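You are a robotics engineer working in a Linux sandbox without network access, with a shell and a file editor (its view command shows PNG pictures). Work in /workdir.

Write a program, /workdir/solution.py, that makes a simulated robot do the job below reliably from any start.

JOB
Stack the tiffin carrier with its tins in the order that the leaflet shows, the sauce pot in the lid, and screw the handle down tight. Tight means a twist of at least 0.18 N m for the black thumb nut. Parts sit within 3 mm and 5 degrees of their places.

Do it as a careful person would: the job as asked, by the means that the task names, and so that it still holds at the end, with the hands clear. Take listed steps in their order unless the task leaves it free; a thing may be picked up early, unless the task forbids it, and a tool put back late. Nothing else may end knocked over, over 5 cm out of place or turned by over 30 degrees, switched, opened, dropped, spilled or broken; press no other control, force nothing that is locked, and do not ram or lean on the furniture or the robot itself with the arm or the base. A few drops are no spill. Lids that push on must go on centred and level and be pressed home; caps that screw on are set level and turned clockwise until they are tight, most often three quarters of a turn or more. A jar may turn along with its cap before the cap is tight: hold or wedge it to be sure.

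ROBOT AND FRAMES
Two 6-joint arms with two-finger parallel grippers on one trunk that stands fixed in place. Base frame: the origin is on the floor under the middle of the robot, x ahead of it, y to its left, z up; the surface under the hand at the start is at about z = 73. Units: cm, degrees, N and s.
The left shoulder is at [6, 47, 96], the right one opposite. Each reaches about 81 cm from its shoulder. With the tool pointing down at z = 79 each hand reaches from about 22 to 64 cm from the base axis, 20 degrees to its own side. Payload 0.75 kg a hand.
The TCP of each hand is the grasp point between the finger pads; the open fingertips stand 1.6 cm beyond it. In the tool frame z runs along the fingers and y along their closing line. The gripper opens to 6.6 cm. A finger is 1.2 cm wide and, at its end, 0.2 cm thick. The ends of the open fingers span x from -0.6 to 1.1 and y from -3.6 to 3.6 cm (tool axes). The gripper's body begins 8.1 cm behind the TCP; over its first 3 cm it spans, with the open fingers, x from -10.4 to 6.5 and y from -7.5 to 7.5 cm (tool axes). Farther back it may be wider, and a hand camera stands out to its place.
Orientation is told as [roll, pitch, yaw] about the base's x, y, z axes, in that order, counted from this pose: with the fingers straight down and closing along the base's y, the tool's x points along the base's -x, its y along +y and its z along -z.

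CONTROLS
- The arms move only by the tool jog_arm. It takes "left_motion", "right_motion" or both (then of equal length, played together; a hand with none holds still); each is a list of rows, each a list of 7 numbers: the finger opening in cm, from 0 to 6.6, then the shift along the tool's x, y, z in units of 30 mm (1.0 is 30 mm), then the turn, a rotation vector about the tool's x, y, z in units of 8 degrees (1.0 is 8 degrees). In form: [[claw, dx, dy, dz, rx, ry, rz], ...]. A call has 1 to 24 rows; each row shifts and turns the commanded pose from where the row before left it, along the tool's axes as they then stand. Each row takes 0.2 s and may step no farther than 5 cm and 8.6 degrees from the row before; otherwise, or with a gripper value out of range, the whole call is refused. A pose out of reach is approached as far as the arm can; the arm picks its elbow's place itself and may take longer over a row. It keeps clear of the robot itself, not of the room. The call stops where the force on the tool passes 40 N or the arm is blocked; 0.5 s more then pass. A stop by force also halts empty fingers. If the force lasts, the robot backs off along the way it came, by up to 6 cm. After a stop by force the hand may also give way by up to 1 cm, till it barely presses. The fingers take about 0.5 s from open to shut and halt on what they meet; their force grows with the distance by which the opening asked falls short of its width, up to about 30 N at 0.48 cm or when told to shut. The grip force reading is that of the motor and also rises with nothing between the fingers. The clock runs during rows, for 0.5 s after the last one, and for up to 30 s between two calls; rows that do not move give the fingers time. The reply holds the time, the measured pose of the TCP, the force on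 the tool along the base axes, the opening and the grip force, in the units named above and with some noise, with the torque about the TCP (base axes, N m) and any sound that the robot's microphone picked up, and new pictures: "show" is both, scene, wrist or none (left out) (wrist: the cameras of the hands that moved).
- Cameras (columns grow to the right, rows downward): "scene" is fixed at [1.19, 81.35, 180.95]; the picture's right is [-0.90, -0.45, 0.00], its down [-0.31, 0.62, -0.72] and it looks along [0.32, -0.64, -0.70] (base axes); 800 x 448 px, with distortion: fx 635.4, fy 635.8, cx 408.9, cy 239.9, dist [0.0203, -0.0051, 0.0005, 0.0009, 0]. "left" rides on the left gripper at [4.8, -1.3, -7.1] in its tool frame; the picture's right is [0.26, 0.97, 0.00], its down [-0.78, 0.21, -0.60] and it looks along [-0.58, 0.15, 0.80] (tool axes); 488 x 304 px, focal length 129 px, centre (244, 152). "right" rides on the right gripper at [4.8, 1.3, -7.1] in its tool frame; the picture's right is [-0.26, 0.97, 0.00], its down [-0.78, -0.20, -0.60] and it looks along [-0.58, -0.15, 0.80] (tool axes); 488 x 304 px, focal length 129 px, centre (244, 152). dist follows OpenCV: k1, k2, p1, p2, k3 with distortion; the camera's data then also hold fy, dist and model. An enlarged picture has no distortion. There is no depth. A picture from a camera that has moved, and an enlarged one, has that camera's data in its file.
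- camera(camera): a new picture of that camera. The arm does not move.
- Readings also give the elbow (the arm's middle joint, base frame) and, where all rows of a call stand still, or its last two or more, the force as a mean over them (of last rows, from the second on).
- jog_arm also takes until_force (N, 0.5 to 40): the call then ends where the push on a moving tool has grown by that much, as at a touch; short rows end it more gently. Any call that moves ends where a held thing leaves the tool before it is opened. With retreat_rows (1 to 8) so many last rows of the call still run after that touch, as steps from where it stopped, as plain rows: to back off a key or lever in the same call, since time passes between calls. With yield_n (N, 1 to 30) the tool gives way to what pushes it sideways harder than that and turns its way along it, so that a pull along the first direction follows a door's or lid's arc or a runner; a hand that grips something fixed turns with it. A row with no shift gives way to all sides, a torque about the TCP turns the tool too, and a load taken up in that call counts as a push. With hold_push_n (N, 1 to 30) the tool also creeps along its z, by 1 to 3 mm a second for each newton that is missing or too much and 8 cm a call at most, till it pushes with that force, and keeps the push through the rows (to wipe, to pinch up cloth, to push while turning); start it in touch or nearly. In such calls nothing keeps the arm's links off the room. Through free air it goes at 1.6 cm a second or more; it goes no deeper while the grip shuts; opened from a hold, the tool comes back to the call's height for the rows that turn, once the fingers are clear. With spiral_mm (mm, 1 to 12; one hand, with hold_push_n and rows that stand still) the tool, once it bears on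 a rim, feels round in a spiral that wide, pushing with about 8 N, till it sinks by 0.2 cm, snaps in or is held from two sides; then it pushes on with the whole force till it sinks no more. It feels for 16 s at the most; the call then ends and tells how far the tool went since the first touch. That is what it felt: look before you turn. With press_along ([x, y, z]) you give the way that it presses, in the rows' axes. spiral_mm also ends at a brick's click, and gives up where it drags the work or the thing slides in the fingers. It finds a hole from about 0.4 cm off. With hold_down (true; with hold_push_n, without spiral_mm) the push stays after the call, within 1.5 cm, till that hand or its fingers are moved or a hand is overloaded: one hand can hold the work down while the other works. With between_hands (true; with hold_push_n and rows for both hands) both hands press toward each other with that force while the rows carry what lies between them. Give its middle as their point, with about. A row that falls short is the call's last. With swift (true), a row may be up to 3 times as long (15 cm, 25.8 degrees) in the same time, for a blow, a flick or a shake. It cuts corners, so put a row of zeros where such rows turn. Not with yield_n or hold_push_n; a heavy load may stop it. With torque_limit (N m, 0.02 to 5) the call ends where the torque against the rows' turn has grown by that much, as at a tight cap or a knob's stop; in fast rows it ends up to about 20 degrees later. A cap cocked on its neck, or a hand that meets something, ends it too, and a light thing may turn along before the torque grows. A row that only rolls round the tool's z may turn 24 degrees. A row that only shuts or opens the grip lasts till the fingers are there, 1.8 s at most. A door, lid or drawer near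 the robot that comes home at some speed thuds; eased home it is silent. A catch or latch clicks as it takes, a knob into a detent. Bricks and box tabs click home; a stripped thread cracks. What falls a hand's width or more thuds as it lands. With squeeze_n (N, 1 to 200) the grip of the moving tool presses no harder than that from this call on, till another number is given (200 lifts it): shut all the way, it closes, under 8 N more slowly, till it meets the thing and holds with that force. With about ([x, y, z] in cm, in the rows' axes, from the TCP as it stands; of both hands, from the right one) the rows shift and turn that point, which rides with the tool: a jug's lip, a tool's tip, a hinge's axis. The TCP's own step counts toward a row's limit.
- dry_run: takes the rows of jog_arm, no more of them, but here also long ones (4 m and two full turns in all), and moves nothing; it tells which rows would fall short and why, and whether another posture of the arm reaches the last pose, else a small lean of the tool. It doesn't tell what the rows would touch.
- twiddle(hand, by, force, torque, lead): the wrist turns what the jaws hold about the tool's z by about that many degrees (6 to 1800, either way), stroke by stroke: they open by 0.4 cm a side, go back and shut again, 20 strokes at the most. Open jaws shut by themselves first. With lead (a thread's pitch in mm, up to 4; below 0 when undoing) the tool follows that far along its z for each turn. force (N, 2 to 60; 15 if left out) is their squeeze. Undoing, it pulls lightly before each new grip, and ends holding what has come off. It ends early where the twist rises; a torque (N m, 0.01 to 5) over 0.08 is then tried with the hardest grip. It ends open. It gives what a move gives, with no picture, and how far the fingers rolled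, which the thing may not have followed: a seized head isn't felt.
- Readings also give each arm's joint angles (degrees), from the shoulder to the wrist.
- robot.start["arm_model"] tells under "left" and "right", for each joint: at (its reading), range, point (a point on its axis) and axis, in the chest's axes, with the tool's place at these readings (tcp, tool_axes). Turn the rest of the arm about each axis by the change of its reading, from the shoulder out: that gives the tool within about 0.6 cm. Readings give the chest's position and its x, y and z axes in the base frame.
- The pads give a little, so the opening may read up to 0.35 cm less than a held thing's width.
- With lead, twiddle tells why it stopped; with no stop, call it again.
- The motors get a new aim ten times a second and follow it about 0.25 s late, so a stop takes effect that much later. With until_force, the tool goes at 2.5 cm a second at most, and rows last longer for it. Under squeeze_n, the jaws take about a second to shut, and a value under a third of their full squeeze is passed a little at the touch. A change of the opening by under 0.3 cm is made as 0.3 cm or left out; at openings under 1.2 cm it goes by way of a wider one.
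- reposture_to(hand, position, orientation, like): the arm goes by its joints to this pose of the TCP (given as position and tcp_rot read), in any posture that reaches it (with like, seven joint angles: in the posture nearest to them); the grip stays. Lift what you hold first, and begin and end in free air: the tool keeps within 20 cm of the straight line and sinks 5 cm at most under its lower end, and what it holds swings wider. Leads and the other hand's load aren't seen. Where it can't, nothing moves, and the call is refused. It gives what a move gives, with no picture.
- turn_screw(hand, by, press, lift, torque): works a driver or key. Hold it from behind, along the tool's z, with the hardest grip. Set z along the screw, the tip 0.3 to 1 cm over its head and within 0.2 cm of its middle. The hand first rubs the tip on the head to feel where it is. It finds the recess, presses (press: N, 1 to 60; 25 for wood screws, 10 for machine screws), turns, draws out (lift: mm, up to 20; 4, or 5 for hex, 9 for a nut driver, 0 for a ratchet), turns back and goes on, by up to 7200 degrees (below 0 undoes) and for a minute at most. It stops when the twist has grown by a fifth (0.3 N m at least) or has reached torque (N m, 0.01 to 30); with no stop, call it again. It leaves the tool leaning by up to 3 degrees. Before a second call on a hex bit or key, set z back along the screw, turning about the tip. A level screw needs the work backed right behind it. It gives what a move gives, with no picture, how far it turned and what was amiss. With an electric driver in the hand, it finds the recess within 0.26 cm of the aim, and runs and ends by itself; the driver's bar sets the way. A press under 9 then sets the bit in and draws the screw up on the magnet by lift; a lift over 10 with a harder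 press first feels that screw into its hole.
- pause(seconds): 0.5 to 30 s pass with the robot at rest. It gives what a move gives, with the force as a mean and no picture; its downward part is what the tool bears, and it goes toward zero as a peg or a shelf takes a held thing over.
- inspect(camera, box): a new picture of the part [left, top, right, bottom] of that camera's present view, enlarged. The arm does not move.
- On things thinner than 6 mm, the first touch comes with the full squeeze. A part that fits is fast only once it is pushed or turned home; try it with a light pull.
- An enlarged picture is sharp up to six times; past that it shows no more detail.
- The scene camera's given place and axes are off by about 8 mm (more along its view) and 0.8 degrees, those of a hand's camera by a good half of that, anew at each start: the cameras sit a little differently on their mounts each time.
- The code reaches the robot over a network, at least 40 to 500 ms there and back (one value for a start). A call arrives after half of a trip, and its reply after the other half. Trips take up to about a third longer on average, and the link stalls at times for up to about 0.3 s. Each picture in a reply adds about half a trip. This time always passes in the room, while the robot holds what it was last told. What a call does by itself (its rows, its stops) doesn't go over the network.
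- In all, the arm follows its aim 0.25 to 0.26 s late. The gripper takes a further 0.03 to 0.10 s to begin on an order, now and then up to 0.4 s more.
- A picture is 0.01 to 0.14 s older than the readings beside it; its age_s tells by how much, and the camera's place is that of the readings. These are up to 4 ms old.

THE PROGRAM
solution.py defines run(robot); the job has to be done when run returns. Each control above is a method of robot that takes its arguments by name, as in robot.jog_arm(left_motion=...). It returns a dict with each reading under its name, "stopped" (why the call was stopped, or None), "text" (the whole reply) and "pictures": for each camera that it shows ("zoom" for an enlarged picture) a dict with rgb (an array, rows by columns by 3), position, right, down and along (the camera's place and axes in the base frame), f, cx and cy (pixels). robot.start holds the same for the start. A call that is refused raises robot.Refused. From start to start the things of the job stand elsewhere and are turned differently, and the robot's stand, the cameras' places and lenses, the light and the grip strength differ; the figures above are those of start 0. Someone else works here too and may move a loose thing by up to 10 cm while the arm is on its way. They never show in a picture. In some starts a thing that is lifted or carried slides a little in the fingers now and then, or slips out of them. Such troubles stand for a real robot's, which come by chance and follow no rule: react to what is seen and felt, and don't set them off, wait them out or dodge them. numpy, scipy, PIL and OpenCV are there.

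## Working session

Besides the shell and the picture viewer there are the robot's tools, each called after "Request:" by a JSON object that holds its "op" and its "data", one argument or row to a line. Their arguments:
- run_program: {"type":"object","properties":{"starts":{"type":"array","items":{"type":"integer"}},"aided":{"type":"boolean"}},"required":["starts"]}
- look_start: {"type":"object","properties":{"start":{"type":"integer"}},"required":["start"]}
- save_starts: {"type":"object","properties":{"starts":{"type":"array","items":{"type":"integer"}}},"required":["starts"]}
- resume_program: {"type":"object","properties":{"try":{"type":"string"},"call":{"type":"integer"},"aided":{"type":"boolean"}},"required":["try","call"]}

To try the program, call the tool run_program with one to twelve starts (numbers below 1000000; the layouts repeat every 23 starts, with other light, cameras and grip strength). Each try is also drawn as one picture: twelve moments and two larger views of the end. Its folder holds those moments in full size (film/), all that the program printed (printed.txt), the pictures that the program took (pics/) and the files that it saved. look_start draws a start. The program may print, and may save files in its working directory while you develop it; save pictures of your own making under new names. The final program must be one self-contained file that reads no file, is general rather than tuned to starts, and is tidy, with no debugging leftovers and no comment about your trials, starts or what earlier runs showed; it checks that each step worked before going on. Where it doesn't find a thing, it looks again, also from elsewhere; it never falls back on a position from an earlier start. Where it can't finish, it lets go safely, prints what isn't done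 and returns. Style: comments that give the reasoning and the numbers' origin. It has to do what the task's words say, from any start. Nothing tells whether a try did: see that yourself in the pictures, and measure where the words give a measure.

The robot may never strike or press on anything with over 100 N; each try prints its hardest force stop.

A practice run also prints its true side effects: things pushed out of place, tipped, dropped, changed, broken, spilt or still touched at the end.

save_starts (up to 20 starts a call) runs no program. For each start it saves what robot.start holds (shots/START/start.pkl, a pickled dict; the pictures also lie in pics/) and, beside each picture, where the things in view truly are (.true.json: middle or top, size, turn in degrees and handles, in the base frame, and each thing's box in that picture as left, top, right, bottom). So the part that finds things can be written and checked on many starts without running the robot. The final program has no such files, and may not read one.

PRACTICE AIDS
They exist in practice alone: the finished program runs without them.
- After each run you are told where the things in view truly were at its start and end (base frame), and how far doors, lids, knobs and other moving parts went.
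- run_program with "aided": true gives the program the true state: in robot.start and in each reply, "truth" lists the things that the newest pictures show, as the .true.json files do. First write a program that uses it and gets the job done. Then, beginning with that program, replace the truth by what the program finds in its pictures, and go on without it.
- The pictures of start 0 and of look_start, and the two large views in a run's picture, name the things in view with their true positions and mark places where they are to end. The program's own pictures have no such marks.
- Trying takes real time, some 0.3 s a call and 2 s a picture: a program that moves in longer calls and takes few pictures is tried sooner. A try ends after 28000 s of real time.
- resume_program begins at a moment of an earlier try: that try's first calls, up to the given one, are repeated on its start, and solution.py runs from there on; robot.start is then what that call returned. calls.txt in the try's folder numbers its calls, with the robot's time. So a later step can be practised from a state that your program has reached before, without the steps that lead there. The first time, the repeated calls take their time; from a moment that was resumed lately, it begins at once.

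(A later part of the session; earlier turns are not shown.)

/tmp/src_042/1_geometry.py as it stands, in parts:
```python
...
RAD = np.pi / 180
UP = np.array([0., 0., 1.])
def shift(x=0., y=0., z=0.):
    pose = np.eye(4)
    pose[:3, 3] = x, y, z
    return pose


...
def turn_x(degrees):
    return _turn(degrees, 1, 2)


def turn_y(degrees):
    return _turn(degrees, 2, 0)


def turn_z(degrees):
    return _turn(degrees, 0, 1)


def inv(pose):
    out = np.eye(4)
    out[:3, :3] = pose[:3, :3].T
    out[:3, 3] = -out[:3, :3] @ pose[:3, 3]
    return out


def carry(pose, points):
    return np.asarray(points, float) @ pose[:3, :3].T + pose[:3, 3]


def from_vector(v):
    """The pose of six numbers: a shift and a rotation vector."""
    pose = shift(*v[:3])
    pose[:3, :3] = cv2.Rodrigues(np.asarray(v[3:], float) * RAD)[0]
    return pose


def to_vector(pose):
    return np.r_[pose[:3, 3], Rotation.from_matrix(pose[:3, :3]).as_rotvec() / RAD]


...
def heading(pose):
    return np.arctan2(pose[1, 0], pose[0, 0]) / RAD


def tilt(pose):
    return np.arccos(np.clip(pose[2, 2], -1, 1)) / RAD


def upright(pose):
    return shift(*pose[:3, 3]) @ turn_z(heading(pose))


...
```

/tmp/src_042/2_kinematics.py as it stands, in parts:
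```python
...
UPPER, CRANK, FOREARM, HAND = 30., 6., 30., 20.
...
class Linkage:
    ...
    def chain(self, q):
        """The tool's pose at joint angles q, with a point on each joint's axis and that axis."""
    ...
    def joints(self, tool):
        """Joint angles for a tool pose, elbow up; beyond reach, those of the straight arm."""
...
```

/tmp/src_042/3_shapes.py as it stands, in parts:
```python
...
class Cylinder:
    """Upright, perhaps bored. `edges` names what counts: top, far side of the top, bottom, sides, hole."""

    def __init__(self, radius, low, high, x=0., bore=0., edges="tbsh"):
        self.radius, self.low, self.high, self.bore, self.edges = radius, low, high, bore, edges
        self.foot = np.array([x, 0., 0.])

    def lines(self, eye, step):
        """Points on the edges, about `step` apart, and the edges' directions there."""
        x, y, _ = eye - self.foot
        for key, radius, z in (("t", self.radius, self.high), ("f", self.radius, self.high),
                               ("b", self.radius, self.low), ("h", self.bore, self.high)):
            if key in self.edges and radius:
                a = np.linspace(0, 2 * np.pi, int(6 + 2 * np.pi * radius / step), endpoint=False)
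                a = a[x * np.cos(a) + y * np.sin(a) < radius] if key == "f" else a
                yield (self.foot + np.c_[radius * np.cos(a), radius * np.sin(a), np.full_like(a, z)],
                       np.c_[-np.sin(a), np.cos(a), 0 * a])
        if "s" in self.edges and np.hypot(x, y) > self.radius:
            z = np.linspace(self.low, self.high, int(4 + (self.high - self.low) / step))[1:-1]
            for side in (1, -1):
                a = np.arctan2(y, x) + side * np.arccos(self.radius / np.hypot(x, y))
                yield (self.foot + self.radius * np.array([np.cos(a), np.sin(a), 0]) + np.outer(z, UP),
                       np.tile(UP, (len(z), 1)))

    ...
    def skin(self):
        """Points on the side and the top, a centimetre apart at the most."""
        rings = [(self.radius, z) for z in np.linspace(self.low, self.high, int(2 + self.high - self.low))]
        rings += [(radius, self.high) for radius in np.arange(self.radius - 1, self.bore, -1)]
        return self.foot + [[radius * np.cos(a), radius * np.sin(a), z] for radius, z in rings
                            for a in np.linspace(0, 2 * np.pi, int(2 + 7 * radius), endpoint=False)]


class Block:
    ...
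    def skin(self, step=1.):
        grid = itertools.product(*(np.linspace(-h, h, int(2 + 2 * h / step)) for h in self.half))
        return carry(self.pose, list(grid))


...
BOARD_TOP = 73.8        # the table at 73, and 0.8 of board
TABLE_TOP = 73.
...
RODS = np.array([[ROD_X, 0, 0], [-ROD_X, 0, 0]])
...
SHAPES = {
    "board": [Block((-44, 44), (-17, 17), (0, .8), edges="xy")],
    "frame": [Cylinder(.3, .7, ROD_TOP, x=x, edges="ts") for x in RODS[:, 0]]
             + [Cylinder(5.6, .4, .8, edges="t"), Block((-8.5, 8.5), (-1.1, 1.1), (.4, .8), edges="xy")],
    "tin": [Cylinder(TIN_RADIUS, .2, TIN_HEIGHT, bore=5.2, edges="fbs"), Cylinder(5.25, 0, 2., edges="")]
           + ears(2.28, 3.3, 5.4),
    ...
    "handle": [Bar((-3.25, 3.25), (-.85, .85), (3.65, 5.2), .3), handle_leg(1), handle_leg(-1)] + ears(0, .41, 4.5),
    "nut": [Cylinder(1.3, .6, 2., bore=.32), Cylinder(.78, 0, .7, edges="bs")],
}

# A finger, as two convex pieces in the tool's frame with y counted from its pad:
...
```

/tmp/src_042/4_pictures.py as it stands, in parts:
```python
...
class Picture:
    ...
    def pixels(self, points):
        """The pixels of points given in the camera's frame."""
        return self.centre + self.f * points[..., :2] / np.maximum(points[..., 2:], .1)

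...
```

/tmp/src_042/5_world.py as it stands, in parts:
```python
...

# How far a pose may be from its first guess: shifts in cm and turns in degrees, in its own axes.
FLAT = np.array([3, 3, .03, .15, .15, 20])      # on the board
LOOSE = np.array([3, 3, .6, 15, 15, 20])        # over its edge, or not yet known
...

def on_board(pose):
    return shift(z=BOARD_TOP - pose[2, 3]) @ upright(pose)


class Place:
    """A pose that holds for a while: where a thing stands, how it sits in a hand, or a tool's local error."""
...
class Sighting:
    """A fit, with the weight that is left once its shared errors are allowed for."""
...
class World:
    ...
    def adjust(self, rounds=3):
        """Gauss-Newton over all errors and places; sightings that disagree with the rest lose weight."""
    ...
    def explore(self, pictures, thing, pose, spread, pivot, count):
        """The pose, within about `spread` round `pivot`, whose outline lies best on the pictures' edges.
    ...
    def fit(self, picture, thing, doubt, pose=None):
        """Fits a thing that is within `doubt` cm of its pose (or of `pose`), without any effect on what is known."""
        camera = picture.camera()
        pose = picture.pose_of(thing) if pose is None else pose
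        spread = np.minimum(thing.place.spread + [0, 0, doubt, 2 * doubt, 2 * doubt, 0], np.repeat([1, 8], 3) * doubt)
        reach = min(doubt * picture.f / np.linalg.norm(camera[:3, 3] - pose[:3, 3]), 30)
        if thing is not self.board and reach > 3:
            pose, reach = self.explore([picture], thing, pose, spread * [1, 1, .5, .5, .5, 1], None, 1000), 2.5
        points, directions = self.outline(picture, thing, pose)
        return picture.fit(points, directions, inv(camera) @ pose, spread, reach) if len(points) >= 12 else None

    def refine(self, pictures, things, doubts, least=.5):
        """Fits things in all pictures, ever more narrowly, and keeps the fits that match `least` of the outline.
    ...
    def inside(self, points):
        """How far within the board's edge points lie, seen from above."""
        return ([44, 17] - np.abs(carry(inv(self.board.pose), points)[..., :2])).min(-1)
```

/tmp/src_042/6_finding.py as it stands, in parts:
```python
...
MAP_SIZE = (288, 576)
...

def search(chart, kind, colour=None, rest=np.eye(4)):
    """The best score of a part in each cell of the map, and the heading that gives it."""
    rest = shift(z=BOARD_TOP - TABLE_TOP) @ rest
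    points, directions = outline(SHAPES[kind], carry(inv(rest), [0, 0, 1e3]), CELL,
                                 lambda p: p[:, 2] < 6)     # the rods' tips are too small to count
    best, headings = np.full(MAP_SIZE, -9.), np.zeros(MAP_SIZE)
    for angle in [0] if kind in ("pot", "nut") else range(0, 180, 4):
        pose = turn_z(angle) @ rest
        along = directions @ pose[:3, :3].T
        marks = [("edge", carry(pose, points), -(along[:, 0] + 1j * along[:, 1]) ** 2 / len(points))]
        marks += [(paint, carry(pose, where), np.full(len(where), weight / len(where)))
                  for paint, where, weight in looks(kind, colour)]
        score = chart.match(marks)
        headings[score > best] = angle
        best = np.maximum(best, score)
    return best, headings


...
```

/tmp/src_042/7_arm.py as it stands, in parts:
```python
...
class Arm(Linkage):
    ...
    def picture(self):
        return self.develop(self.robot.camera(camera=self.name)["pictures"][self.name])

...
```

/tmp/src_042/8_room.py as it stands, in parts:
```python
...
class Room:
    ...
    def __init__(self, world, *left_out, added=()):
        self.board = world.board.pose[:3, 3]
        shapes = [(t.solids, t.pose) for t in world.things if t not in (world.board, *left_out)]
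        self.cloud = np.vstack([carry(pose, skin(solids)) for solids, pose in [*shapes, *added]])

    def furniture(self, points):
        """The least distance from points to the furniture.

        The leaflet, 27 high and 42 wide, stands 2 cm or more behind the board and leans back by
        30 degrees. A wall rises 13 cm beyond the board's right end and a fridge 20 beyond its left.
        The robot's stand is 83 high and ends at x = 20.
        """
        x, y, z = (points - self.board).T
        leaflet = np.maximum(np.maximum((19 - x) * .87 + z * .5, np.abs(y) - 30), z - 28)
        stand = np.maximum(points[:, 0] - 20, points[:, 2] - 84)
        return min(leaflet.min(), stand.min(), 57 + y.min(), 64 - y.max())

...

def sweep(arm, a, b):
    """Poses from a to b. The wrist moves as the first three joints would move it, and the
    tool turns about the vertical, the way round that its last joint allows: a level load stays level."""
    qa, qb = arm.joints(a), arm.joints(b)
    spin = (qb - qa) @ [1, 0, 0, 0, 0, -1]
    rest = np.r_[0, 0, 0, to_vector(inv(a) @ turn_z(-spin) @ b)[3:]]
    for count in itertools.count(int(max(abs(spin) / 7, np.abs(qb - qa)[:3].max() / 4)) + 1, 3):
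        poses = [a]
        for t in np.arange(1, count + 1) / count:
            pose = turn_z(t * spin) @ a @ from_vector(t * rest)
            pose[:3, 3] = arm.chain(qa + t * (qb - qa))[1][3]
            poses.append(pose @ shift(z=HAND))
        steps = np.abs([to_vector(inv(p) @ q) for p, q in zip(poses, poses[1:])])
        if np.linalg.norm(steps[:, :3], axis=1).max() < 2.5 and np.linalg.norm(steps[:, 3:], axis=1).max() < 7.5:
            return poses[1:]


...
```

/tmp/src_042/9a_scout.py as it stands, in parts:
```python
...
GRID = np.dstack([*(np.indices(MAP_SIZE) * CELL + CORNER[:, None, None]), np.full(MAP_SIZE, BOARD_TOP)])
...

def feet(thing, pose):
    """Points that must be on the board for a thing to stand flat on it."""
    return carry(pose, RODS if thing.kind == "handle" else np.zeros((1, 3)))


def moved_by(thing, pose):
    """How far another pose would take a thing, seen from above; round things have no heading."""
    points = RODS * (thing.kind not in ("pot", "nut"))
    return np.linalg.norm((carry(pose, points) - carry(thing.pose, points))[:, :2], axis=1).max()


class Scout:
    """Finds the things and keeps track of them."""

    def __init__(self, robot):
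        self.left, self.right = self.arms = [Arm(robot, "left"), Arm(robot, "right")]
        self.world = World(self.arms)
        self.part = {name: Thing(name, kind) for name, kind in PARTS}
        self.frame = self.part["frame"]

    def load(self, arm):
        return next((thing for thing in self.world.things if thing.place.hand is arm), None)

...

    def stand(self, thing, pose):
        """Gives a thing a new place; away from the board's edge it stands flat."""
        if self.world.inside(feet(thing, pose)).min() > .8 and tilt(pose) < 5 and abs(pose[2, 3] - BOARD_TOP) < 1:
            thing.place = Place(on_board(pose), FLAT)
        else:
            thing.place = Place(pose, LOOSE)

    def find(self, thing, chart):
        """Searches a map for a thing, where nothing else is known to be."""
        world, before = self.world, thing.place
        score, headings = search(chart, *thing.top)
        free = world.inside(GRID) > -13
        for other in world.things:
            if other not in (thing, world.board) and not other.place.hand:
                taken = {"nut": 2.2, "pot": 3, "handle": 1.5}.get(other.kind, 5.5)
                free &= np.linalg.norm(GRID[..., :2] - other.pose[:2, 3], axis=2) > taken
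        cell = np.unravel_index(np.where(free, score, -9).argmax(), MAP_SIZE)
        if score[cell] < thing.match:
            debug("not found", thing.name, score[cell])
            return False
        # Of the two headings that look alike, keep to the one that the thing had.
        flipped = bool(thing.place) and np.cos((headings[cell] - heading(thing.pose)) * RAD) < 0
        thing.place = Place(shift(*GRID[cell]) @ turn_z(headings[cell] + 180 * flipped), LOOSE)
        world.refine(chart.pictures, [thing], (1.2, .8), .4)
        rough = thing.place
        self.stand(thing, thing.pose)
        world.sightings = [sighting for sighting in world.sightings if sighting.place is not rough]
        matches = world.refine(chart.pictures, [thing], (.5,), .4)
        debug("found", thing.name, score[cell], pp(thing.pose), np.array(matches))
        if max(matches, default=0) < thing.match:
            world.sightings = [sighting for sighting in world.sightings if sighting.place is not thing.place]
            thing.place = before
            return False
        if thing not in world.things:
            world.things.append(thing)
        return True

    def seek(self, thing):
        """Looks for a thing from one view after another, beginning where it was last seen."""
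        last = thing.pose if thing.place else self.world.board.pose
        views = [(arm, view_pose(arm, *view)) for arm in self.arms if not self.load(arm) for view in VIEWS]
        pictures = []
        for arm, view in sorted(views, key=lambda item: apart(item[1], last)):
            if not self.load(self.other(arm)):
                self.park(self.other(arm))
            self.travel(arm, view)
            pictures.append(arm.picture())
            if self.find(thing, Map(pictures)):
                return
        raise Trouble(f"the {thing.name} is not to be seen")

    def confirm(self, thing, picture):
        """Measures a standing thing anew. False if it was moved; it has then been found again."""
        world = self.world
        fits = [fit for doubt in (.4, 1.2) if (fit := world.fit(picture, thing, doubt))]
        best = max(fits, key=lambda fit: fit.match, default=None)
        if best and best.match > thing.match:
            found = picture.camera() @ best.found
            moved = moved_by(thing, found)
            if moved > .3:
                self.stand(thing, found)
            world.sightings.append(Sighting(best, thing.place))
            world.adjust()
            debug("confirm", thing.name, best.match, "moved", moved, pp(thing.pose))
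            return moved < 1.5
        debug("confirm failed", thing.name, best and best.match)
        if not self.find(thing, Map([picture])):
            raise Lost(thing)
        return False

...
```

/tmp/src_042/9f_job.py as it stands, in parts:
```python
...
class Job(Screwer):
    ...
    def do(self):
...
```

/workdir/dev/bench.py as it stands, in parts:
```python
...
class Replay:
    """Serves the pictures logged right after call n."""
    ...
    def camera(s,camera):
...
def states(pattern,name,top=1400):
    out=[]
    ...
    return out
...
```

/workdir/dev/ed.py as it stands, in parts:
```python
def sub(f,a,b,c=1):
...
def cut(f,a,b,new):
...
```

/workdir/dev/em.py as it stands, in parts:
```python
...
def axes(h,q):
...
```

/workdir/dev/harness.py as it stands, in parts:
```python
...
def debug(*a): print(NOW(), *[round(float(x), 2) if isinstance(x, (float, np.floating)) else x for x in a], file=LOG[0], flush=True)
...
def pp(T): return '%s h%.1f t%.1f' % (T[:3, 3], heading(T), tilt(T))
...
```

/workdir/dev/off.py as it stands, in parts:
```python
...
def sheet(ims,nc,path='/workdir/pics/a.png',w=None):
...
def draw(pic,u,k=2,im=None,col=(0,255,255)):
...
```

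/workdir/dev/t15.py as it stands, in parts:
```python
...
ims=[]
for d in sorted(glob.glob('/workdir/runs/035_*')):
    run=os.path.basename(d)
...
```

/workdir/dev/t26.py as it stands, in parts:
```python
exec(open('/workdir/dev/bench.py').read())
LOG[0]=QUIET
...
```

```bash
cd /workdir; cat > /tmp/e.py <<'E'
exec(open('/workdir/dev/ed.py').read())
# ---- shapes
sub('3_shapes.py','''    """Upright, perhaps bored. `edges` names what counts: top, far side of the top, bottom, sides, hole."""''',
'''    """Upright, perhaps bored. `edges` names what counts: top, its far side, bottom, sides, hole, hole underneath."""''')
sub('3_shapes.py','''("b", self.radius, self.low), ("h", self.bore, self.high)):''','''("b", self.radius, self.low), ("h", self.bore, self.high), ("u", self.bore, self.low)):''')
sub('3_shapes.py','''Cylinder(.78, 0, .7, edges="bs")],
}
''','''Cylinder(.78, 0, .7, bore=.49, edges="bsu")],
}

# How the parts can rest on a level plane, in each of their postures. The handle
# lies on the rims of its ears and on its grip, which is 5 mm thinner.
UPRIGHT, LYING, INVERTED = range(3)
RESTS = {kind: [shift()] for kind in SHAPES}
RESTS["nut"] += [shift(-1.3, 0, 1.3) @ turn_y(90), shift(z=2) @ turn_y(180)]
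RESTS["handle"] += [shift(z=1.1) @ turn_x(93)]
ROUND = ("pot", "nut")


def posture(kind, pose):
    return min(round(tilt(pose) / 90), len(RESTS[kind]) - 1)


def roll_to(direction):
    """The turn of a lying nut about its axis that makes a direction its underside."""
    return turn_z(np.arctan2(direction[1], direction[0]) / RAD)

''')
# ---- world
sub('5_world.py','''# How far a pose may be from its first guess: shifts in cm and turns in degrees, in its own axes.
FLAT = np.array([3, 3, .03, .15, .15, 20])      # on the board''','''# How far an upright pose may be from its first guess: shifts in cm and turns in degrees, in its own axes.
FLAT = np.array([3, 3, .03, .15, .15, 20])      # on the board''')
sub('5_world.py','''def on_board(pose):
    return shift(z=BOARD_TOP - pose[2, 3]) @ upright(pose)
''','''def levelled(pose, z=BOARD_TOP):
    return shift(z=z - pose[2, 3]) @ upright(pose)


def own_axes(spread, pose):
    """Six numbers that are meant for an upright thing, for one that may be lying."""
    vertical = np.tile(pose[2, :3] ** 2, 2)
    return np.repeat(spread[0::3], 3) * (1 - vertical) + np.repeat(spread[2::3], 3) * vertical
''')
sub('9d_fitter.py','on_board(','levelled(',2)
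sub('5_world.py','''        spread = np.minimum(thing.place.spread + [0, 0, doubt, 2 * doubt, 2 * doubt, 0], np.repeat([1, 8], 3) * doubt)
''','''        spread = np.minimum(thing.place.spread + own_axes([0, 0, 1, 2, 2, 0], pose) * doubt,
                            np.repeat([1, 8], 3) * doubt)
''')
sub('5_world.py','''            pose, reach = self.explore([picture], thing, pose, spread * [1, 1, .5, .5, .5, 1], None, 1000), 2.5
''','''            likely = spread * own_axes([1, 1, .5, .5, .5, 1], pose)
            pose, reach = self.explore([picture], thing, pose, likely, None, 1000), 2.5
''')
sub('5_world.py','''        return ([44, 17] - np.abs(carry(inv(self.board.pose), points)[..., :2])).min(-1)
''','''        return ([44, 17] - np.abs(carry(inv(self.board.pose), points)[..., :2])).min(-1)

    def ground(self, points):
        """The height of the board or the table under points."""
        return np.where(self.inside(points) > 0, BOARD_TOP, TABLE_TOP)
''')
# ---- finding
sub('6_finding.py','''def search(chart, kind, colour=None, rest=np.eye(4)):''','''def search(chart, kind, colour, rest):''')
sub('6_finding.py','''[0] if kind in ("pot", "nut") else range(0, 180, 4):''','''[0] if kind in ROUND else range(0, 360 if posture(kind, rest) else 180, 4):''')
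# ---- room
sub('8_room.py','''        self.board = world.board.pose[:3, 3]
''','''        self.board, self.ground = world.board.pose[:3, 3], world.ground
''')
sub('8_room.py','''is 83 high and ends at x = 20.''','''is 83 high and ends at x = 18.''')
sub('8_room.py','''points[:, 0] - 20, points''','''points[:, 0] - 18.2, points''')
cut('8_room.py','def sweep(','        steps = np.abs','''def leaning(tool):
    """Whether a tool leans farther from straight down than it ever does with a tin."""
    return tilt(tool) < 143


def sweep(arm, a, b):
    """Poses from a to b. The wrist moves as the first three joints would move it, and the tool turns about the
    vertical, the way round that its last joint allows: a level load stays level. A leaning tool goes by joints."""
    qa, qb = arm.joints(a), arm.joints(b)
    spin = (qb - qa) @ [1, 0, 0, 0, 0, -1]
    rest = np.r_[0, 0, 0, to_vector(inv(a) @ turn_z(-spin) @ b)[3:]]
    for count in itertools.count(int(max(abs(spin) / 7, np.abs(qb - qa)[:3].max() / 4)) + 1, 3):
        poses = [a]
        for t in np.arange(1, count + 1) / count:
            by_joints, points, _ = arm.chain(qa + t * (qb - qa))
            level = turn_z(t * spin) @ a @ from_vector(t * rest)
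            level[:3, 3] = points[3] + HAND * level[:3, 2]
            poses.append(by_joints if leaning(a) or leaning(b) else level)
''')
# ---- scout
cut('9a_scout.py','def feet(','class Scout','''def feet(thing, pose):
    """Points that must be on the board for a thing to rest flat on it."""
    return carry(pose, {"handle": [*RODS, 4.4 * UP], "nut": [.6 * UP, 2 * UP]}.get(thing.kind, [0 * UP]))


def moved_by(thing, pose):
    """How far another pose would take a thing, seen from above; round things have no heading."""
    points = [0 * UP, 2 * UP] if thing.kind in ROUND else RODS
    return np.linalg.norm((carry(pose, points) - carry(thing.pose, points))[:, :2], axis=1).max()


''')
cut('9a_scout.py','    def stand(','    def seek(','''    def stand(self, thing, pose):
        """Gives a thing a new place. Away from the board's edge it rests flat, on the board or on the table."""
        how = posture(thing.kind, pose)
        if thing.kind == "nut" and how == LYING:
            pose = pose @ roll_to(-pose[2])
        rest = RESTS[thing.kind][how]
        plane = pose @ inv(rest)
        on_board = self.world.inside(feet(thing, pose)).min() > .8
        on_table = self.world.inside(carry(pose, skin(thing.solids))).max() < -.2
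        z = BOARD_TOP if on_board else TABLE_TOP
        if (on_board or on_table) and tilt(plane) < 5 and abs(plane[2, 3] - z) < 1:
            thing.place = Place(levelled(plane, z) @ rest, own_axes(FLAT, rest))
        else:
            thing.place = Place(pose, own_axes(LOOSE, rest))

    def find(self, thing, chart):
        """Searches a map for a thing, where nothing else is known to be. From afar a nut looks alike in all postures."""
        free = self.world.inside(GRID) > -13
        for other in self.world.things:
            if other not in (thing, self.world.board) and not other.place.hand and other.pose[2, 3] < BOARD_TOP + 3:
                taken = {"nut": 2.2, "pot": 3, "handle": 1.5}.get(other.kind, 5.5)
                free &= np.linalg.norm(GRID[..., :2] - other.pose[:2, 3], axis=2) > taken
        rests = RESTS[thing.kind][:1 if thing.kind == "nut" else None]
        found = any(self.find_resting(thing, rest, chart, free) for rest in rests)
        if found and thing not in self.world.things:
            self.world.things.append(thing)
        return found

    def find_resting(self, thing, rest, chart, free):
        world, before, (kind, colour, top) = self.world, thing.place, thing.top
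        score, headings = search(chart, kind, colour, top @ rest)
        cell = np.unravel_index(np.where(free, score, -9).argmax(), MAP_SIZE)
        if score[cell] < thing.match:
            debug("not found", thing.name, score[cell])
            return False
        # Of the two headings that look alike, keep to the one that the thing had.
        flipped = before and not posture(kind, rest) and np.cos((headings[cell] - heading(thing.pose)) * RAD) < 0
        guess = shift(*GRID[cell]) @ turn_z(headings[cell] + 180 * bool(flipped)) @ rest
        rough = thing.place = Place(guess, own_axes(LOOSE, rest))
        world.refine(chart.pictures, [thing], (1.2, .8), .4)
        self.stand(thing, thing.pose)
        world.sightings = [sighting for sighting in world.sightings if sighting.place is not rough]
        matches = world.refine(chart.pictures, [thing], (.5,), .4)
        debug("found", thing.name, score[cell], pp(thing.pose), np.array(matches))
        if max(matches, default=0) >= thing.match and kind != "nut":
            return True
        # A nut's fit may be of the wrong posture, so it isn't kept; a black spot of its size has to do.
        world.sightings = [sighting for sighting in world.sightings if sighting.place is not thing.place]
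        spotted = kind == "nut" and (score[cell] > 1 or max(matches, default=0) >= thing.match)
        thing.place = Place(levelled(guess, world.ground(guess[:3, 3])), LOOSE) if spotted else before
        return spotted

''')
cut('9a_scout.py','    def confirm(','        debug("confirm failed"','''    def examine(self, nut, picture):
        """Fits of a nut in each posture. Black on black, its collar shows only in an enlarged picture."""
        world, place, fits = self.world, nut.place, []
        middle = carry(nut.pose, 1.2 * UP)
        zoom = picture.arm.zoom(picture, middle, 4) or picture
        for how, rest in enumerate(RESTS["nut"]):
            plane = shift(*middle[:2], world.ground(middle)) @ turn_z(heading(place.pose @ inv(rest)))
            spread = own_axes([.8, .8, .4, 6, 6, 25 if how == LYING else .1], rest)
            for angle in range(0, 360, 45 if how == LYING else 360):
                self.stand(nut, plane @ turn_z(angle) @ rest)
                likely = np.minimum(spread, 5 * nut.place.spread)
                fits.append(world.fit(zoom, nut, .2, world.explore([zoom], nut, nut.pose, likely, shift(z=1.2), 1500)))
        nut.place = place
        return fits

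    def confirm(self, thing, picture):
        """Measures a standing thing anew. False if it was moved or has fallen over; it has then been found again."""
        world = self.world
        fits = (self.examine(thing, picture) if thing.kind == "nut"
                else [world.fit(picture, thing, doubt) for doubt in (.4, 1.2)])
        # The fit that explains the most edges wins, each point without an edge counting against it.
        best = max(filter(None, fits), key=lambda fit: (fit.match - .5) * len(fit.points), default=None)
        if best and best.match > thing.match:
            found = best.picture.camera() @ best.found
            toppled = posture(thing.kind, found) != posture(thing.kind, thing.pose)
            moved = moved_by(thing, found)
            if moved > .3 or toppled or thing.kind == "nut":
                self.stand(thing, found)
            world.sightings.append(Sighting(best, thing.place))
            world.adjust()
            debug("confirm", thing.name, best.match, "moved", moved, pp(thing.pose))
            return moved < 1.5 and not toppled
''')
E
python /tmp/e.py; cat > dev/t29.py <<'E'
exec(open('/workdir/dev/bench.py').read())
ims=[]
for run in sorted(os.path.basename(d) for d in glob.glob('/workdir/runs/035_*')):
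    for r,n in states(run,'view'):
        job,(x,lean)=load(Replay(run,n),'%s/rep/view_%d.pkl'%(rd(run),n),extra=True)
        if 'nut' not in x['name']: continue
        W=job.world;nuts=[t for t in job.part.values() if t.kind=='nut']
        nut=min(nuts,key=lambda t:np.linalg.norm(t.pose[:2,3]-x['centre'][:2]) if t.place else 9)
        nut.solids=tuple(SHAPES['nut'])
        arm=job.right;pic=arm.picture()
        rng=np.random.default_rng(n);P=nut.pose[:3,3] if nut.place else np.array(x['centre'])
        g=shift(*(P[:2]+rng.normal(0,.25,2)),0);nut.place=Place(levelled(g,W.ground(g[:3,3])),LOOSE)
        t0=time.time();fits=[f for f in job.examine(nut,pic) if f];dt=time.time()-t0
        sc=lambda f:(f.match-.5)*len(f.points);by={}
        for f in fits:
            k=posture('nut',f.picture.camera()@f.found)
            if k not in by or sc(f)>sc(by[k]): by[k]=f
        b=max(fits,key=sc) if fits else None
        if not b: print(run,n,'none');continue
        F=b.picture.camera()@b.found
        print(run[-2:],n,'tilt',x['tilt'],'lean',lean,x['centre'],'->',posture('nut',F),carry(F,[0,0,1]),'t%.0f h%.0f'%(tilt(F),np.degrees(np.arctan2(F[1,2],F[0,2]))),{k:'%.2f/%.0f'%(f.match,sc(f)) for k,f in sorted(by.items())},'f%.0f %.1fs'%(b.picture.f,dt))
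        im=draw(b.picture,b.picture.pixels(carry(b.found,b.points)),1)[:,92:396].copy();cv2.putText(im,'%s %d'%(run[-2:],n),(3,14),0,.5,(0,0,255),1);ims.append(im)
sheet(ims,6)
E
cd dev; python t29.py
```

```text
31 38 tilt 90 lean 0 [25.7, -31.5, 74.3] -> 1 [ 25.87 -31.45  74.33] t90 h-179 {0: '0.30/-54', 1: '0.80/96', 2: '0.24/-94'} f744 0.8s
31 41 tilt 90 lean -25 [25.7, -31.5, 74.3] -> 1 [ 25.84 -31.46  74.37] t90 h-179 {0: '0.23/-68', 1: '0.78/92', 2: '0.25/-88'} f679 0.8s
31 45 tilt 90 lean 25 [25.7, -31.5, 74.3] -> 1 [ 25.85 -31.49  74.35] t90 h-180 {0: '0.31/-39', 1: '0.87/68', 2: '0.26/-77'} f775 0.8s
31 48 tilt 0 lean 0 [53.5, -48.4, 74.8] -> 0 [ 53.82 -48.29  74.56] t1 h-7 {0: '0.79/76', 1: '0.28/-68', 2: '0.54/13'} f770 0.8s
31 52 tilt 0 lean -25 [53.5, -48.4, 74.8] -> 0 [ 53.81 -48.52  74.64] t1 h-75 {0: '0.88/98', 1: '0.24/-57', 2: '0.60/34'} f658 0.8s
31 55 tilt 0 lean 25 [53.5, -48.4, 74.8] -> 1 [ 53.36 -51.12  74.85] t99 h90 {0: '0.07/-101', 1: '0.35/-25', 2: '0.05/-162'} f775 0.8s
32 37 tilt 0 lean 0 [44.2, -30.1, 74.8] -> 0 [ 44.71 -29.99  74.54] t0 h38 {0: '0.80/82', 1: '0.18/-68', 2: '0.51/4'} f764 0.8s
32 40 tilt 0 lean -25 [44.2, -30.1, 74.8] -> 0 [ 44.62 -30.03  74.63] t0 h-107 {0: '0.88/100', 1: '0.30/-45', 2: '0.60/35'} f658 0.8s
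32 43 tilt 0 lean 25 [44.2, -30.1, 74.8] -> 0 [ 44.71 -30.02  74.38] t1 h169 {0: '0.76/53', 1: '0.22/-54', 2: '0.49/-5'} f775 0.8s
32 46 tilt 7 lean 0 [31.3, -51.2, 74.1] -> 0 [ 31.85 -51.06  73.75] t8 h-89 {0: '0.73/59', 1: '0.30/-54', 2: '0.51/4'} f763 0.8s
32 49 tilt 7 lean -25 [31.3, -51.2, 74.1] -> 0 [ 31.69 -51.23  73.89] t8 h-91 {0: '0.82/82', 1: '0.41/-25', 2: '0.55/18'} f660 0.8s
32 52 tilt 7 lean 25 [31.3, -51.2, 74.1] -> 0 [ 31.9  -51.05  73.63] t8 h-90 {0: '0.75/58', 1: '0.38/-25', 2: '0.44/-22'} f775 0.8s
33 38 tilt 0 lean -25 [68.4, -47.0, 74.8] -> 0 [ 67.72 -47.91  74.67] t1 h-5 {0: '0.81/90', 1: '0.37/-38', 2: '0.34/-59'} f674 0.8s
33 42 tilt 0 lean 25 [68.4, -47.0, 74.8] -> 0 [ 67.49 -47.96  74.55] t2 h19 {0: '0.60/22', 1: '0.27/-47', 2: '0.49/-2'} f775 0.7s
33 46 tilt 90 lean 0 [35.0, -41.4, 74.3] -> 1 [ 34.14 -41.83  74.28] t90 h179 {0: '0.31/-32', 1: '0.86/95', 2: '0.30/-62'} f755 0.7s
33 50 tilt 90 lean -25 [35.0, -41.4, 74.3] -> 1 [ 34.16 -41.96  74.29] t90 h179 {0: '0.29/-56', 1: '0.80/82', 2: '0.27/-86'} f643 0.8s
33 54 tilt 90 lean 25 [35.0, -41.4, 74.3] -> 1 [ 34.17 -41.85  74.24] t90 h179 {0: '0.33/-31', 1: '0.84/68', 2: '0.27/-72'} f775 0.7s
35 48 tilt 0 lean 0 [35.7, -10.9, 74.8] -> 0 [ 35.98 -11.1   74.59] t0 h38 {0: '0.77/75', 1: '0.22/-66', 2: '0.51/4'} f757 0.8s
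35 51 tilt 0 lean -25 [35.7, -10.9, 74.8] -> 0 [ 36.08 -11.24  74.68] t0 h-24 {0: '0.79/75', 1: '0.33/-44', 2: '0.54/12'} f632 0.8s
35 54 tilt 0 lean 25 [35.7, -10.9, 74.8] -> 0 [ 35.86 -11.25  74.48] t0 h-110 {0: '0.66/37', 1: '0.28/-45', 2: '0.44/-20'} f775 0.8s
35 58 tilt 0 lean -25 [62.4, -21.2, 74.8] -> 0 [ 62.73 -21.51  74.62] t1 h9 {0: '0.81/82', 1: '0.27/-49', 2: '0.54/15'} f650 0.8s
35 62 tilt 0 lean 25 [62.4, -21.2, 74.8] -> 0 [ 62.46 -21.55  74.54] t1 h-26 {0: '0.70/41', 1: '0.19/-58', 2: '0.45/-17'} f775 0.8s
39 37 tilt 0 lean 0 [32.3, -37.7, 74.8] -> 0 [ 32.55 -37.28  74.58] t0 h81 {0: '0.75/67', 1: '0.20/-62', 2: '0.49/-3'} f749 0.8s
39 41 tilt 0 lean -25 [32.3, -37.7, 74.8] -> 0 [ 32.46 -37.55  74.66] t1 h-86 {0: '0.87/99', 1: '0.24/-57', 2: '0.59/36'} f620 0.8s
39 45 tilt 0 lean 25 [32.3, -37.7, 74.8] -> 0 [ 32.5  -37.4   74.52] t1 h-128 {0: '0.68/38', 1: '0.22/-59', 2: '0.47/-11'} f775 0.8s
39 48 tilt 90 lean 0 [47.1, -52.1, 74.3] -> 1 [ 47.42 -51.58  74.16] t90 h-102 {0: '0.20/-78', 1: '0.74/65', 2: '0.24/-94'} f760 0.8s
39 52 tilt 90 lean -25 [47.1, -52.1, 74.3] -> 1 [ 47.42 -51.71  74.22] t89 h-103 {0: '0.25/-66', 1: '0.82/104', 2: '0.25/-91'} f638 0.8s
39 56 tilt 90 lean 25 [47.1, -52.1, 74.3] -> 1 [ 47.38 -51.62  74.24] t91 h-102 {0: '0.20/-63', 1: '0.90/80', 2: '0.21/-94'} f775 0.8s
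40 37 tilt 90 lean 0 [20.9, -35.2, 74.3] -> 1 [ 21.09 -34.93  74.36] t90 h-91 {0: '0.08/-105', 1: '0.18/-68', 2: '0.09/-148'} f775 0.8s
40 41 tilt 90 lean -25 [20.9, -35.2, 74.3] -> 1 [ 20.97 -35.22  74.24] t89 h176 {0: '0.35/-39', 1: '0.79/93', 2: '0.25/-86'} f661 0.8s
40 45 tilt 90 lean 25 [20.9, -35.2, 74.3] -> 1 [ 21.05 -35.25  74.31] t91 h176 {0: '0.32/-33', 1: '0.80/62', 2: '0.24/-82'} f776 0.7s
40 49 tilt 0 lean 0 [33.7, -57.2, 74.0] -> 0 [ 34.   -57.26  73.67] t0 h76 {0: '0.65/40', 1: '0.22/-58', 2: '0.48/-8'} f775 0.8s
40 53 tilt 0 lean -25 [33.7, -57.2, 74.0] -> 0 [ 33.94 -57.52  73.78] t0 h-61 {0: '0.77/70', 1: '0.30/-45', 2: '0.52/8'} f666 0.8s
40 57 tilt 0 lean 25 [33.7, -57.2, 74.0] -> 0 [ 33.94 -57.35  73.63] t0 h108 {0: '0.68/33', 1: '0.28/-45', 2: '0.41/-26'} f776 0.7s
44 37 tilt 0 lean 0 [31.5, -38.0, 74.8] -> 0 [ 31.18 -38.17  74.66] t0 h30 {0: '0.71/57', 1: '0.21/-65', 2: '0.49/-5'} f701 0.7s
44 41 tilt 0 lean -25 [31.5, -38.0, 74.8] -> 0 [ 31.23 -38.43  74.75] t0 h-47 {0: '0.85/88', 1: '0.28/-51', 2: '0.60/34'} f573 0.8s
44 45 tilt 0 lean 25 [31.5, -38.0, 74.8] -> 0 [ 31.13 -38.22  74.53] t1 h-143 {0: '0.69/40', 1: '0.22/-54', 2: '0.46/-16'} f775 0.8s
44 48 tilt 180 lean 0 [35.2, -54.0, 74.0] -> 2 [ 34.75 -54.29  73.75] t180 h-126 {0: '0.58/22', 1: '0.29/-44', 2: '0.78/104'} f708 0.7s
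44 52 tilt 180 lean -25 [35.2, -54.0, 74.0] -> 0 [ 34.71 -54.64  73.25] t0 h94 {0: '0.73/54', 1: '0.28/-48', 2: '0.66/52'} f599 0.7s
44 56 tilt 180 lean 25 [35.2, -54.0, 74.0] -> 2 [ 34.72 -54.36  73.63] t180 h-56 {0: '0.66/28', 1: '0.24/-56', 2: '0.77/87'} f775 0.7s
```

View /workdir/pics/a.png

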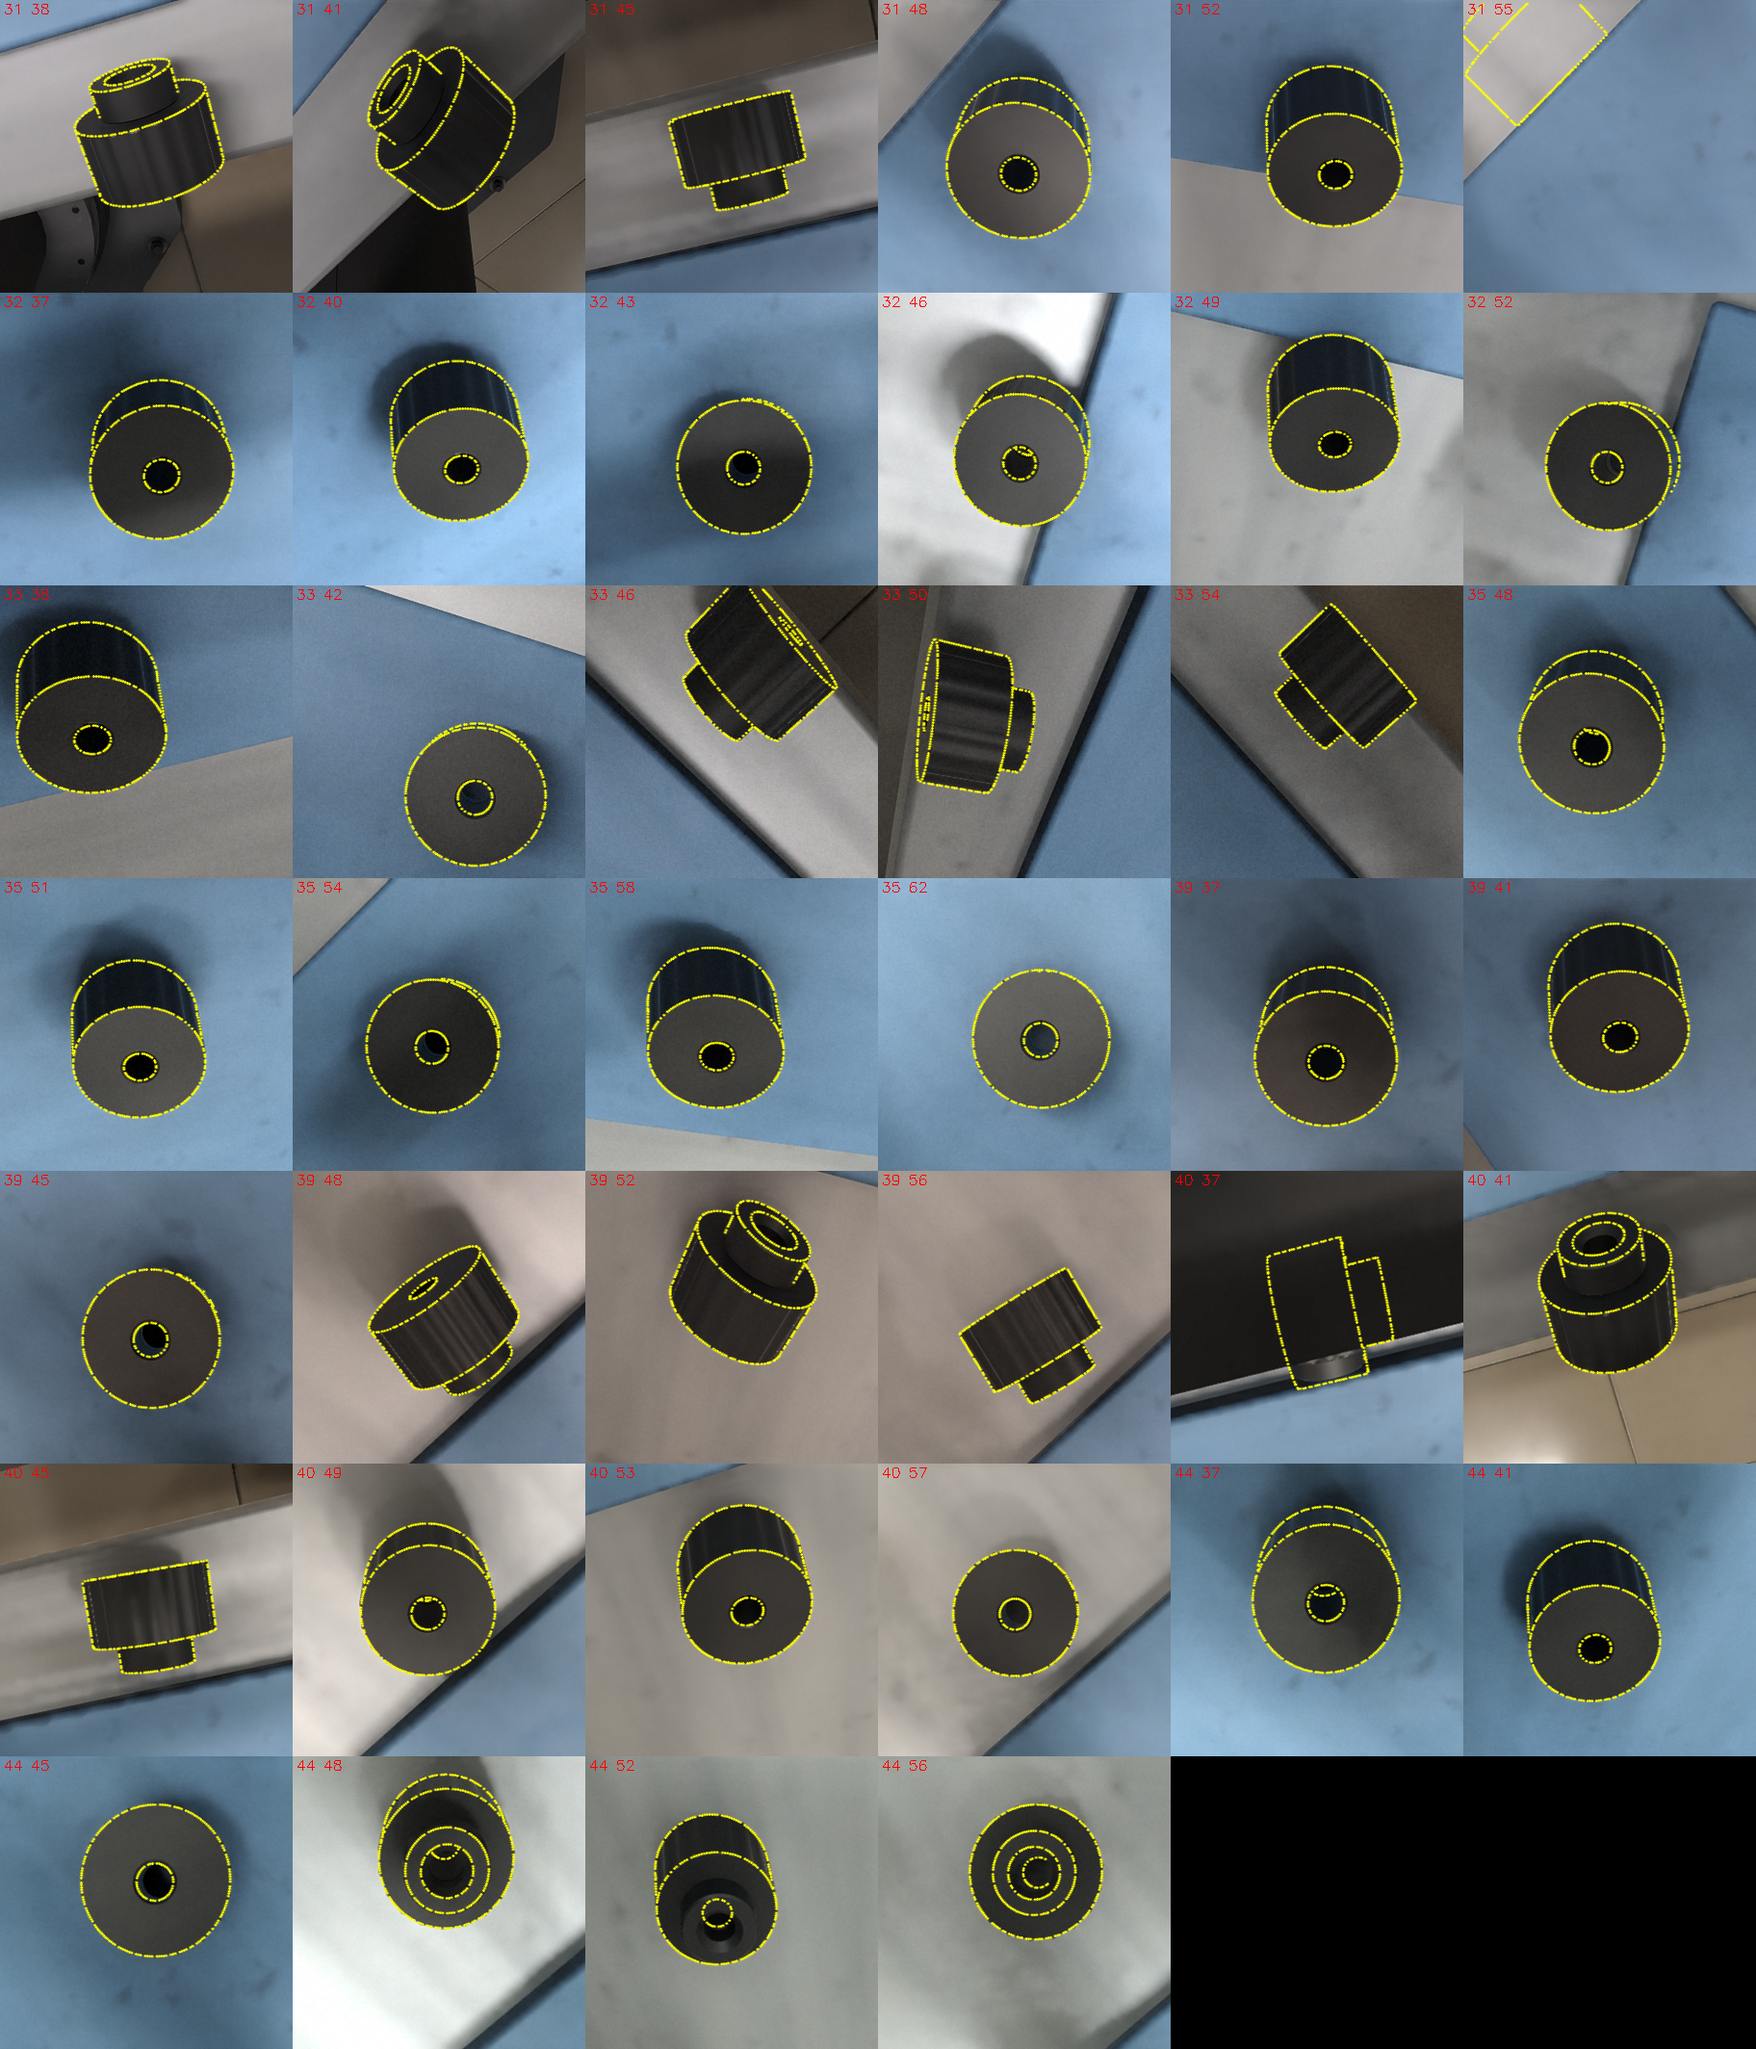

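```bash
cd /workdir/dev; cat > t30.py <<'E'
exec(open('/workdir/dev/bench.py').read())
R,B,K=map(float,sys.argv[1:4])
SHAPES['nut']=[Cylinder(R, .6, 2., bore=B), Cylinder(.78, 0, .7, bore=.49, edges="bsu")]
rows=[]
for run in sorted(os.path.basename(d) for d in glob.glob('/workdir/runs/035_*')):
    for r,n in states(run,'view'):
        if (run[-2:],n) in (('31',55),('40',37)): continue
        job,(x,lean)=load(Replay(run,n),'%s/rep/view_%d.pkl'%(rd(run),n),extra=True)
        if 'nut' not in x['name']: continue
        for name,p in job.right.robot.pics:
            if name=='zoom' and K<1:
                p['rgb']=cv2.resize(p['rgb'],None,fx=K,fy=K,interpolation=cv2.INTER_AREA)
                for q in ('f','cx','cy'): p[q]*=K
        W=job.world;nuts=[t for t in job.part.values() if t.kind=='nut']
        nut=min(nuts,key=lambda t:np.linalg.norm(t.pose[:2,3]-x['centre'][:2]) if t.place else 9)
        nut.solids=tuple(SHAPES['nut'])
        arm=job.right;pic=arm.picture()
        rng=np.random.default_rng(n);P=nut.pose[:3,3] if nut.place else np.array(x['centre'])
        g=shift(*(P[:2]+rng.normal(0,.25,2)),0);nut.place=Place(levelled(g,W.ground(g[:3,3])),LOOSE)
        fits=[f for f in job.examine(nut,pic) if f]
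        sc=lambda f:(f.match-.5)*len(f.points);k=round(x['tilt']/90)
        good=max((f for f in fits if posture('nut',f.picture.camera()@f.found)==k),key=sc);bad=max((f for f in fits if posture('nut',f.picture.camera()@f.found)!=k),key=sc)
        z=lambda f:carry(f.picture.camera()@f.found,[0,0,1])[2]-x['centre'][2]
        rows.append((k,good.match,z(good),sc(good),sc(bad),bad.match,z(bad)))
r=np.array(rows);print(sys.argv[1:])
for k in range(3):
    q=r[r[:,0]==k];print(' ',k,'match mean %.2f min %.2f  dz %.2f sd %.2f  margin min %.0f'%(q[:,1].mean(),q[:,1].min(),q[:,2].mean(),q[:,2].std(),(q[:,3]-q[:,4]).min()), q[:,1:].round(2).tolist() if k==2 else '')
E
nproc; for a in "1.3 .32 .625" "1.28 .32 .625" "1.28 .35 .625" "1.27 .35 .625" "1.28 .35 1" "1.26 .35 .625" "1.28 .35 .5"; do (OMP_NUM_THREADS=1 python t30.py $a > "/tmp/o_$a.txt" 2>&1 &) ; done; sleep 150; cat /tmp/o_1*.txt
```

```text
2
['1.26', '.35', '.625']
  0 match mean 0.85 min 0.75  dz 0.11 sd 0.07  margin min 42 
  1 match mean 0.86 min 0.77  dz 0.15 sd 0.06  margin min 48 
  2 match mean 0.82 min 0.76  dz 0.12 sd 0.05  margin min 14 [[0.81, 0.15, 70.5, 35.5, 0.72, -0.44], [0.76, 0.15, 51.5, 37.0, 0.75, -0.44], [0.88, 0.05, 80.0, 52.0, 0.93, -0.52]]
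['1.27', '.35', '.625']
  0 match mean 0.85 min 0.75  dz 0.02 sd 0.08  margin min 31 
  1 match mean 0.89 min 0.78  dz 0.11 sd 0.06  margin min 60 
  2 match mean 0.82 min 0.73  dz 0.02 sd 0.06  margin min 8 [[0.76, 0.05, 60.5, 38.0, 0.73, -0.54], [0.73, 0.08, 46.0, 37.5, 0.75, -0.52], [0.98, -0.06, 99.0, 50.0, 0.92, -0.64]]
['1.28', '.32', '.625']
  0 match mean 0.83 min 0.72  dz -0.06 sd 0.07  margin min 24 
  1 match mean 0.90 min 0.78  dz 0.07 sd 0.06  margin min 63 
  2 match mean 0.82 min 0.69  dz -0.06 sd 0.07  margin min -6 [[0.77, -0.04, 65.5, 41.0, 0.76, -0.61], [0.69, 0.01, 39.5, 45.5, 0.81, -0.59], [0.98, -0.16, 95.5, 43.0, 0.86, -0.74]]
['1.28', '.35', '.5']
  0 match mean 0.89 min 0.81  dz -0.06 sd 0.06  margin min 24 
  1 match mean 0.89 min 0.76  dz 0.06 sd 0.06  margin min 50 
  2 match mean 0.84 min 0.75  dz -0.05 sd 0.07  margin min 6 [[0.75, -0.02, 48.0, 30.5, 0.73, -0.64], [0.77, 0.01, 42.5, 37.0, 0.8, -0.59], [0.98, -0.15, 82.0, 40.0, 0.93, -0.73]]
['1.28', '.35', '.625']
  0 match mean 0.86 min 0.76  dz -0.06 sd 0.07  margin min 37 
  1 match mean 0.89 min 0.78  dz 0.06 sd 0.05  margin min 58 
  2 match mean 0.81 min 0.69  dz -0.06 sd 0.07  margin min -2 [[0.76, -0.04, 61.5, 32.0, 0.69, -0.65], [0.69, 0.01, 39.5, 42.0, 0.77, -0.59], [0.98, -0.16, 101.0, 53.0, 0.94, -0.75]]
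['1.28', '.35', '1']
  0 match mean 0.77 min 0.67  dz -0.07 sd 0.07  margin min 48 
  1 match mean 0.86 min 0.80  dz 0.08 sd 0.06  margin min 81 
  2 match mean 0.76 min 0.68  dz -0.08 sd 0.07  margin min 20 [[0.74, -0.08, 87.0, 36.0, 0.64, -0.67], [0.68, -0.0, 59.5, 39.5, 0.66, -0.6], [0.85, -0.17, 113.5, 33.5, 0.68, -0.77]]
['1.3', '.32', '.625']
  0 match mean 0.83 min 0.70  dz -0.24 sd 0.11  margin min 22 
  1 match mean 0.88 min 0.79  dz -0.03 sd 0.05  margin min 63 
  2 match mean 0.82 min 0.69  dz -0.23 sd 0.09  margin min -6 [[0.8, -0.22, 70.0, 45.0, 0.77, -0.83], [0.69, -0.13, 39.5, 45.5, 0.8, -0.74], [0.97, -0.35, 96.0, 46.5, 0.88, -0.94]]
```

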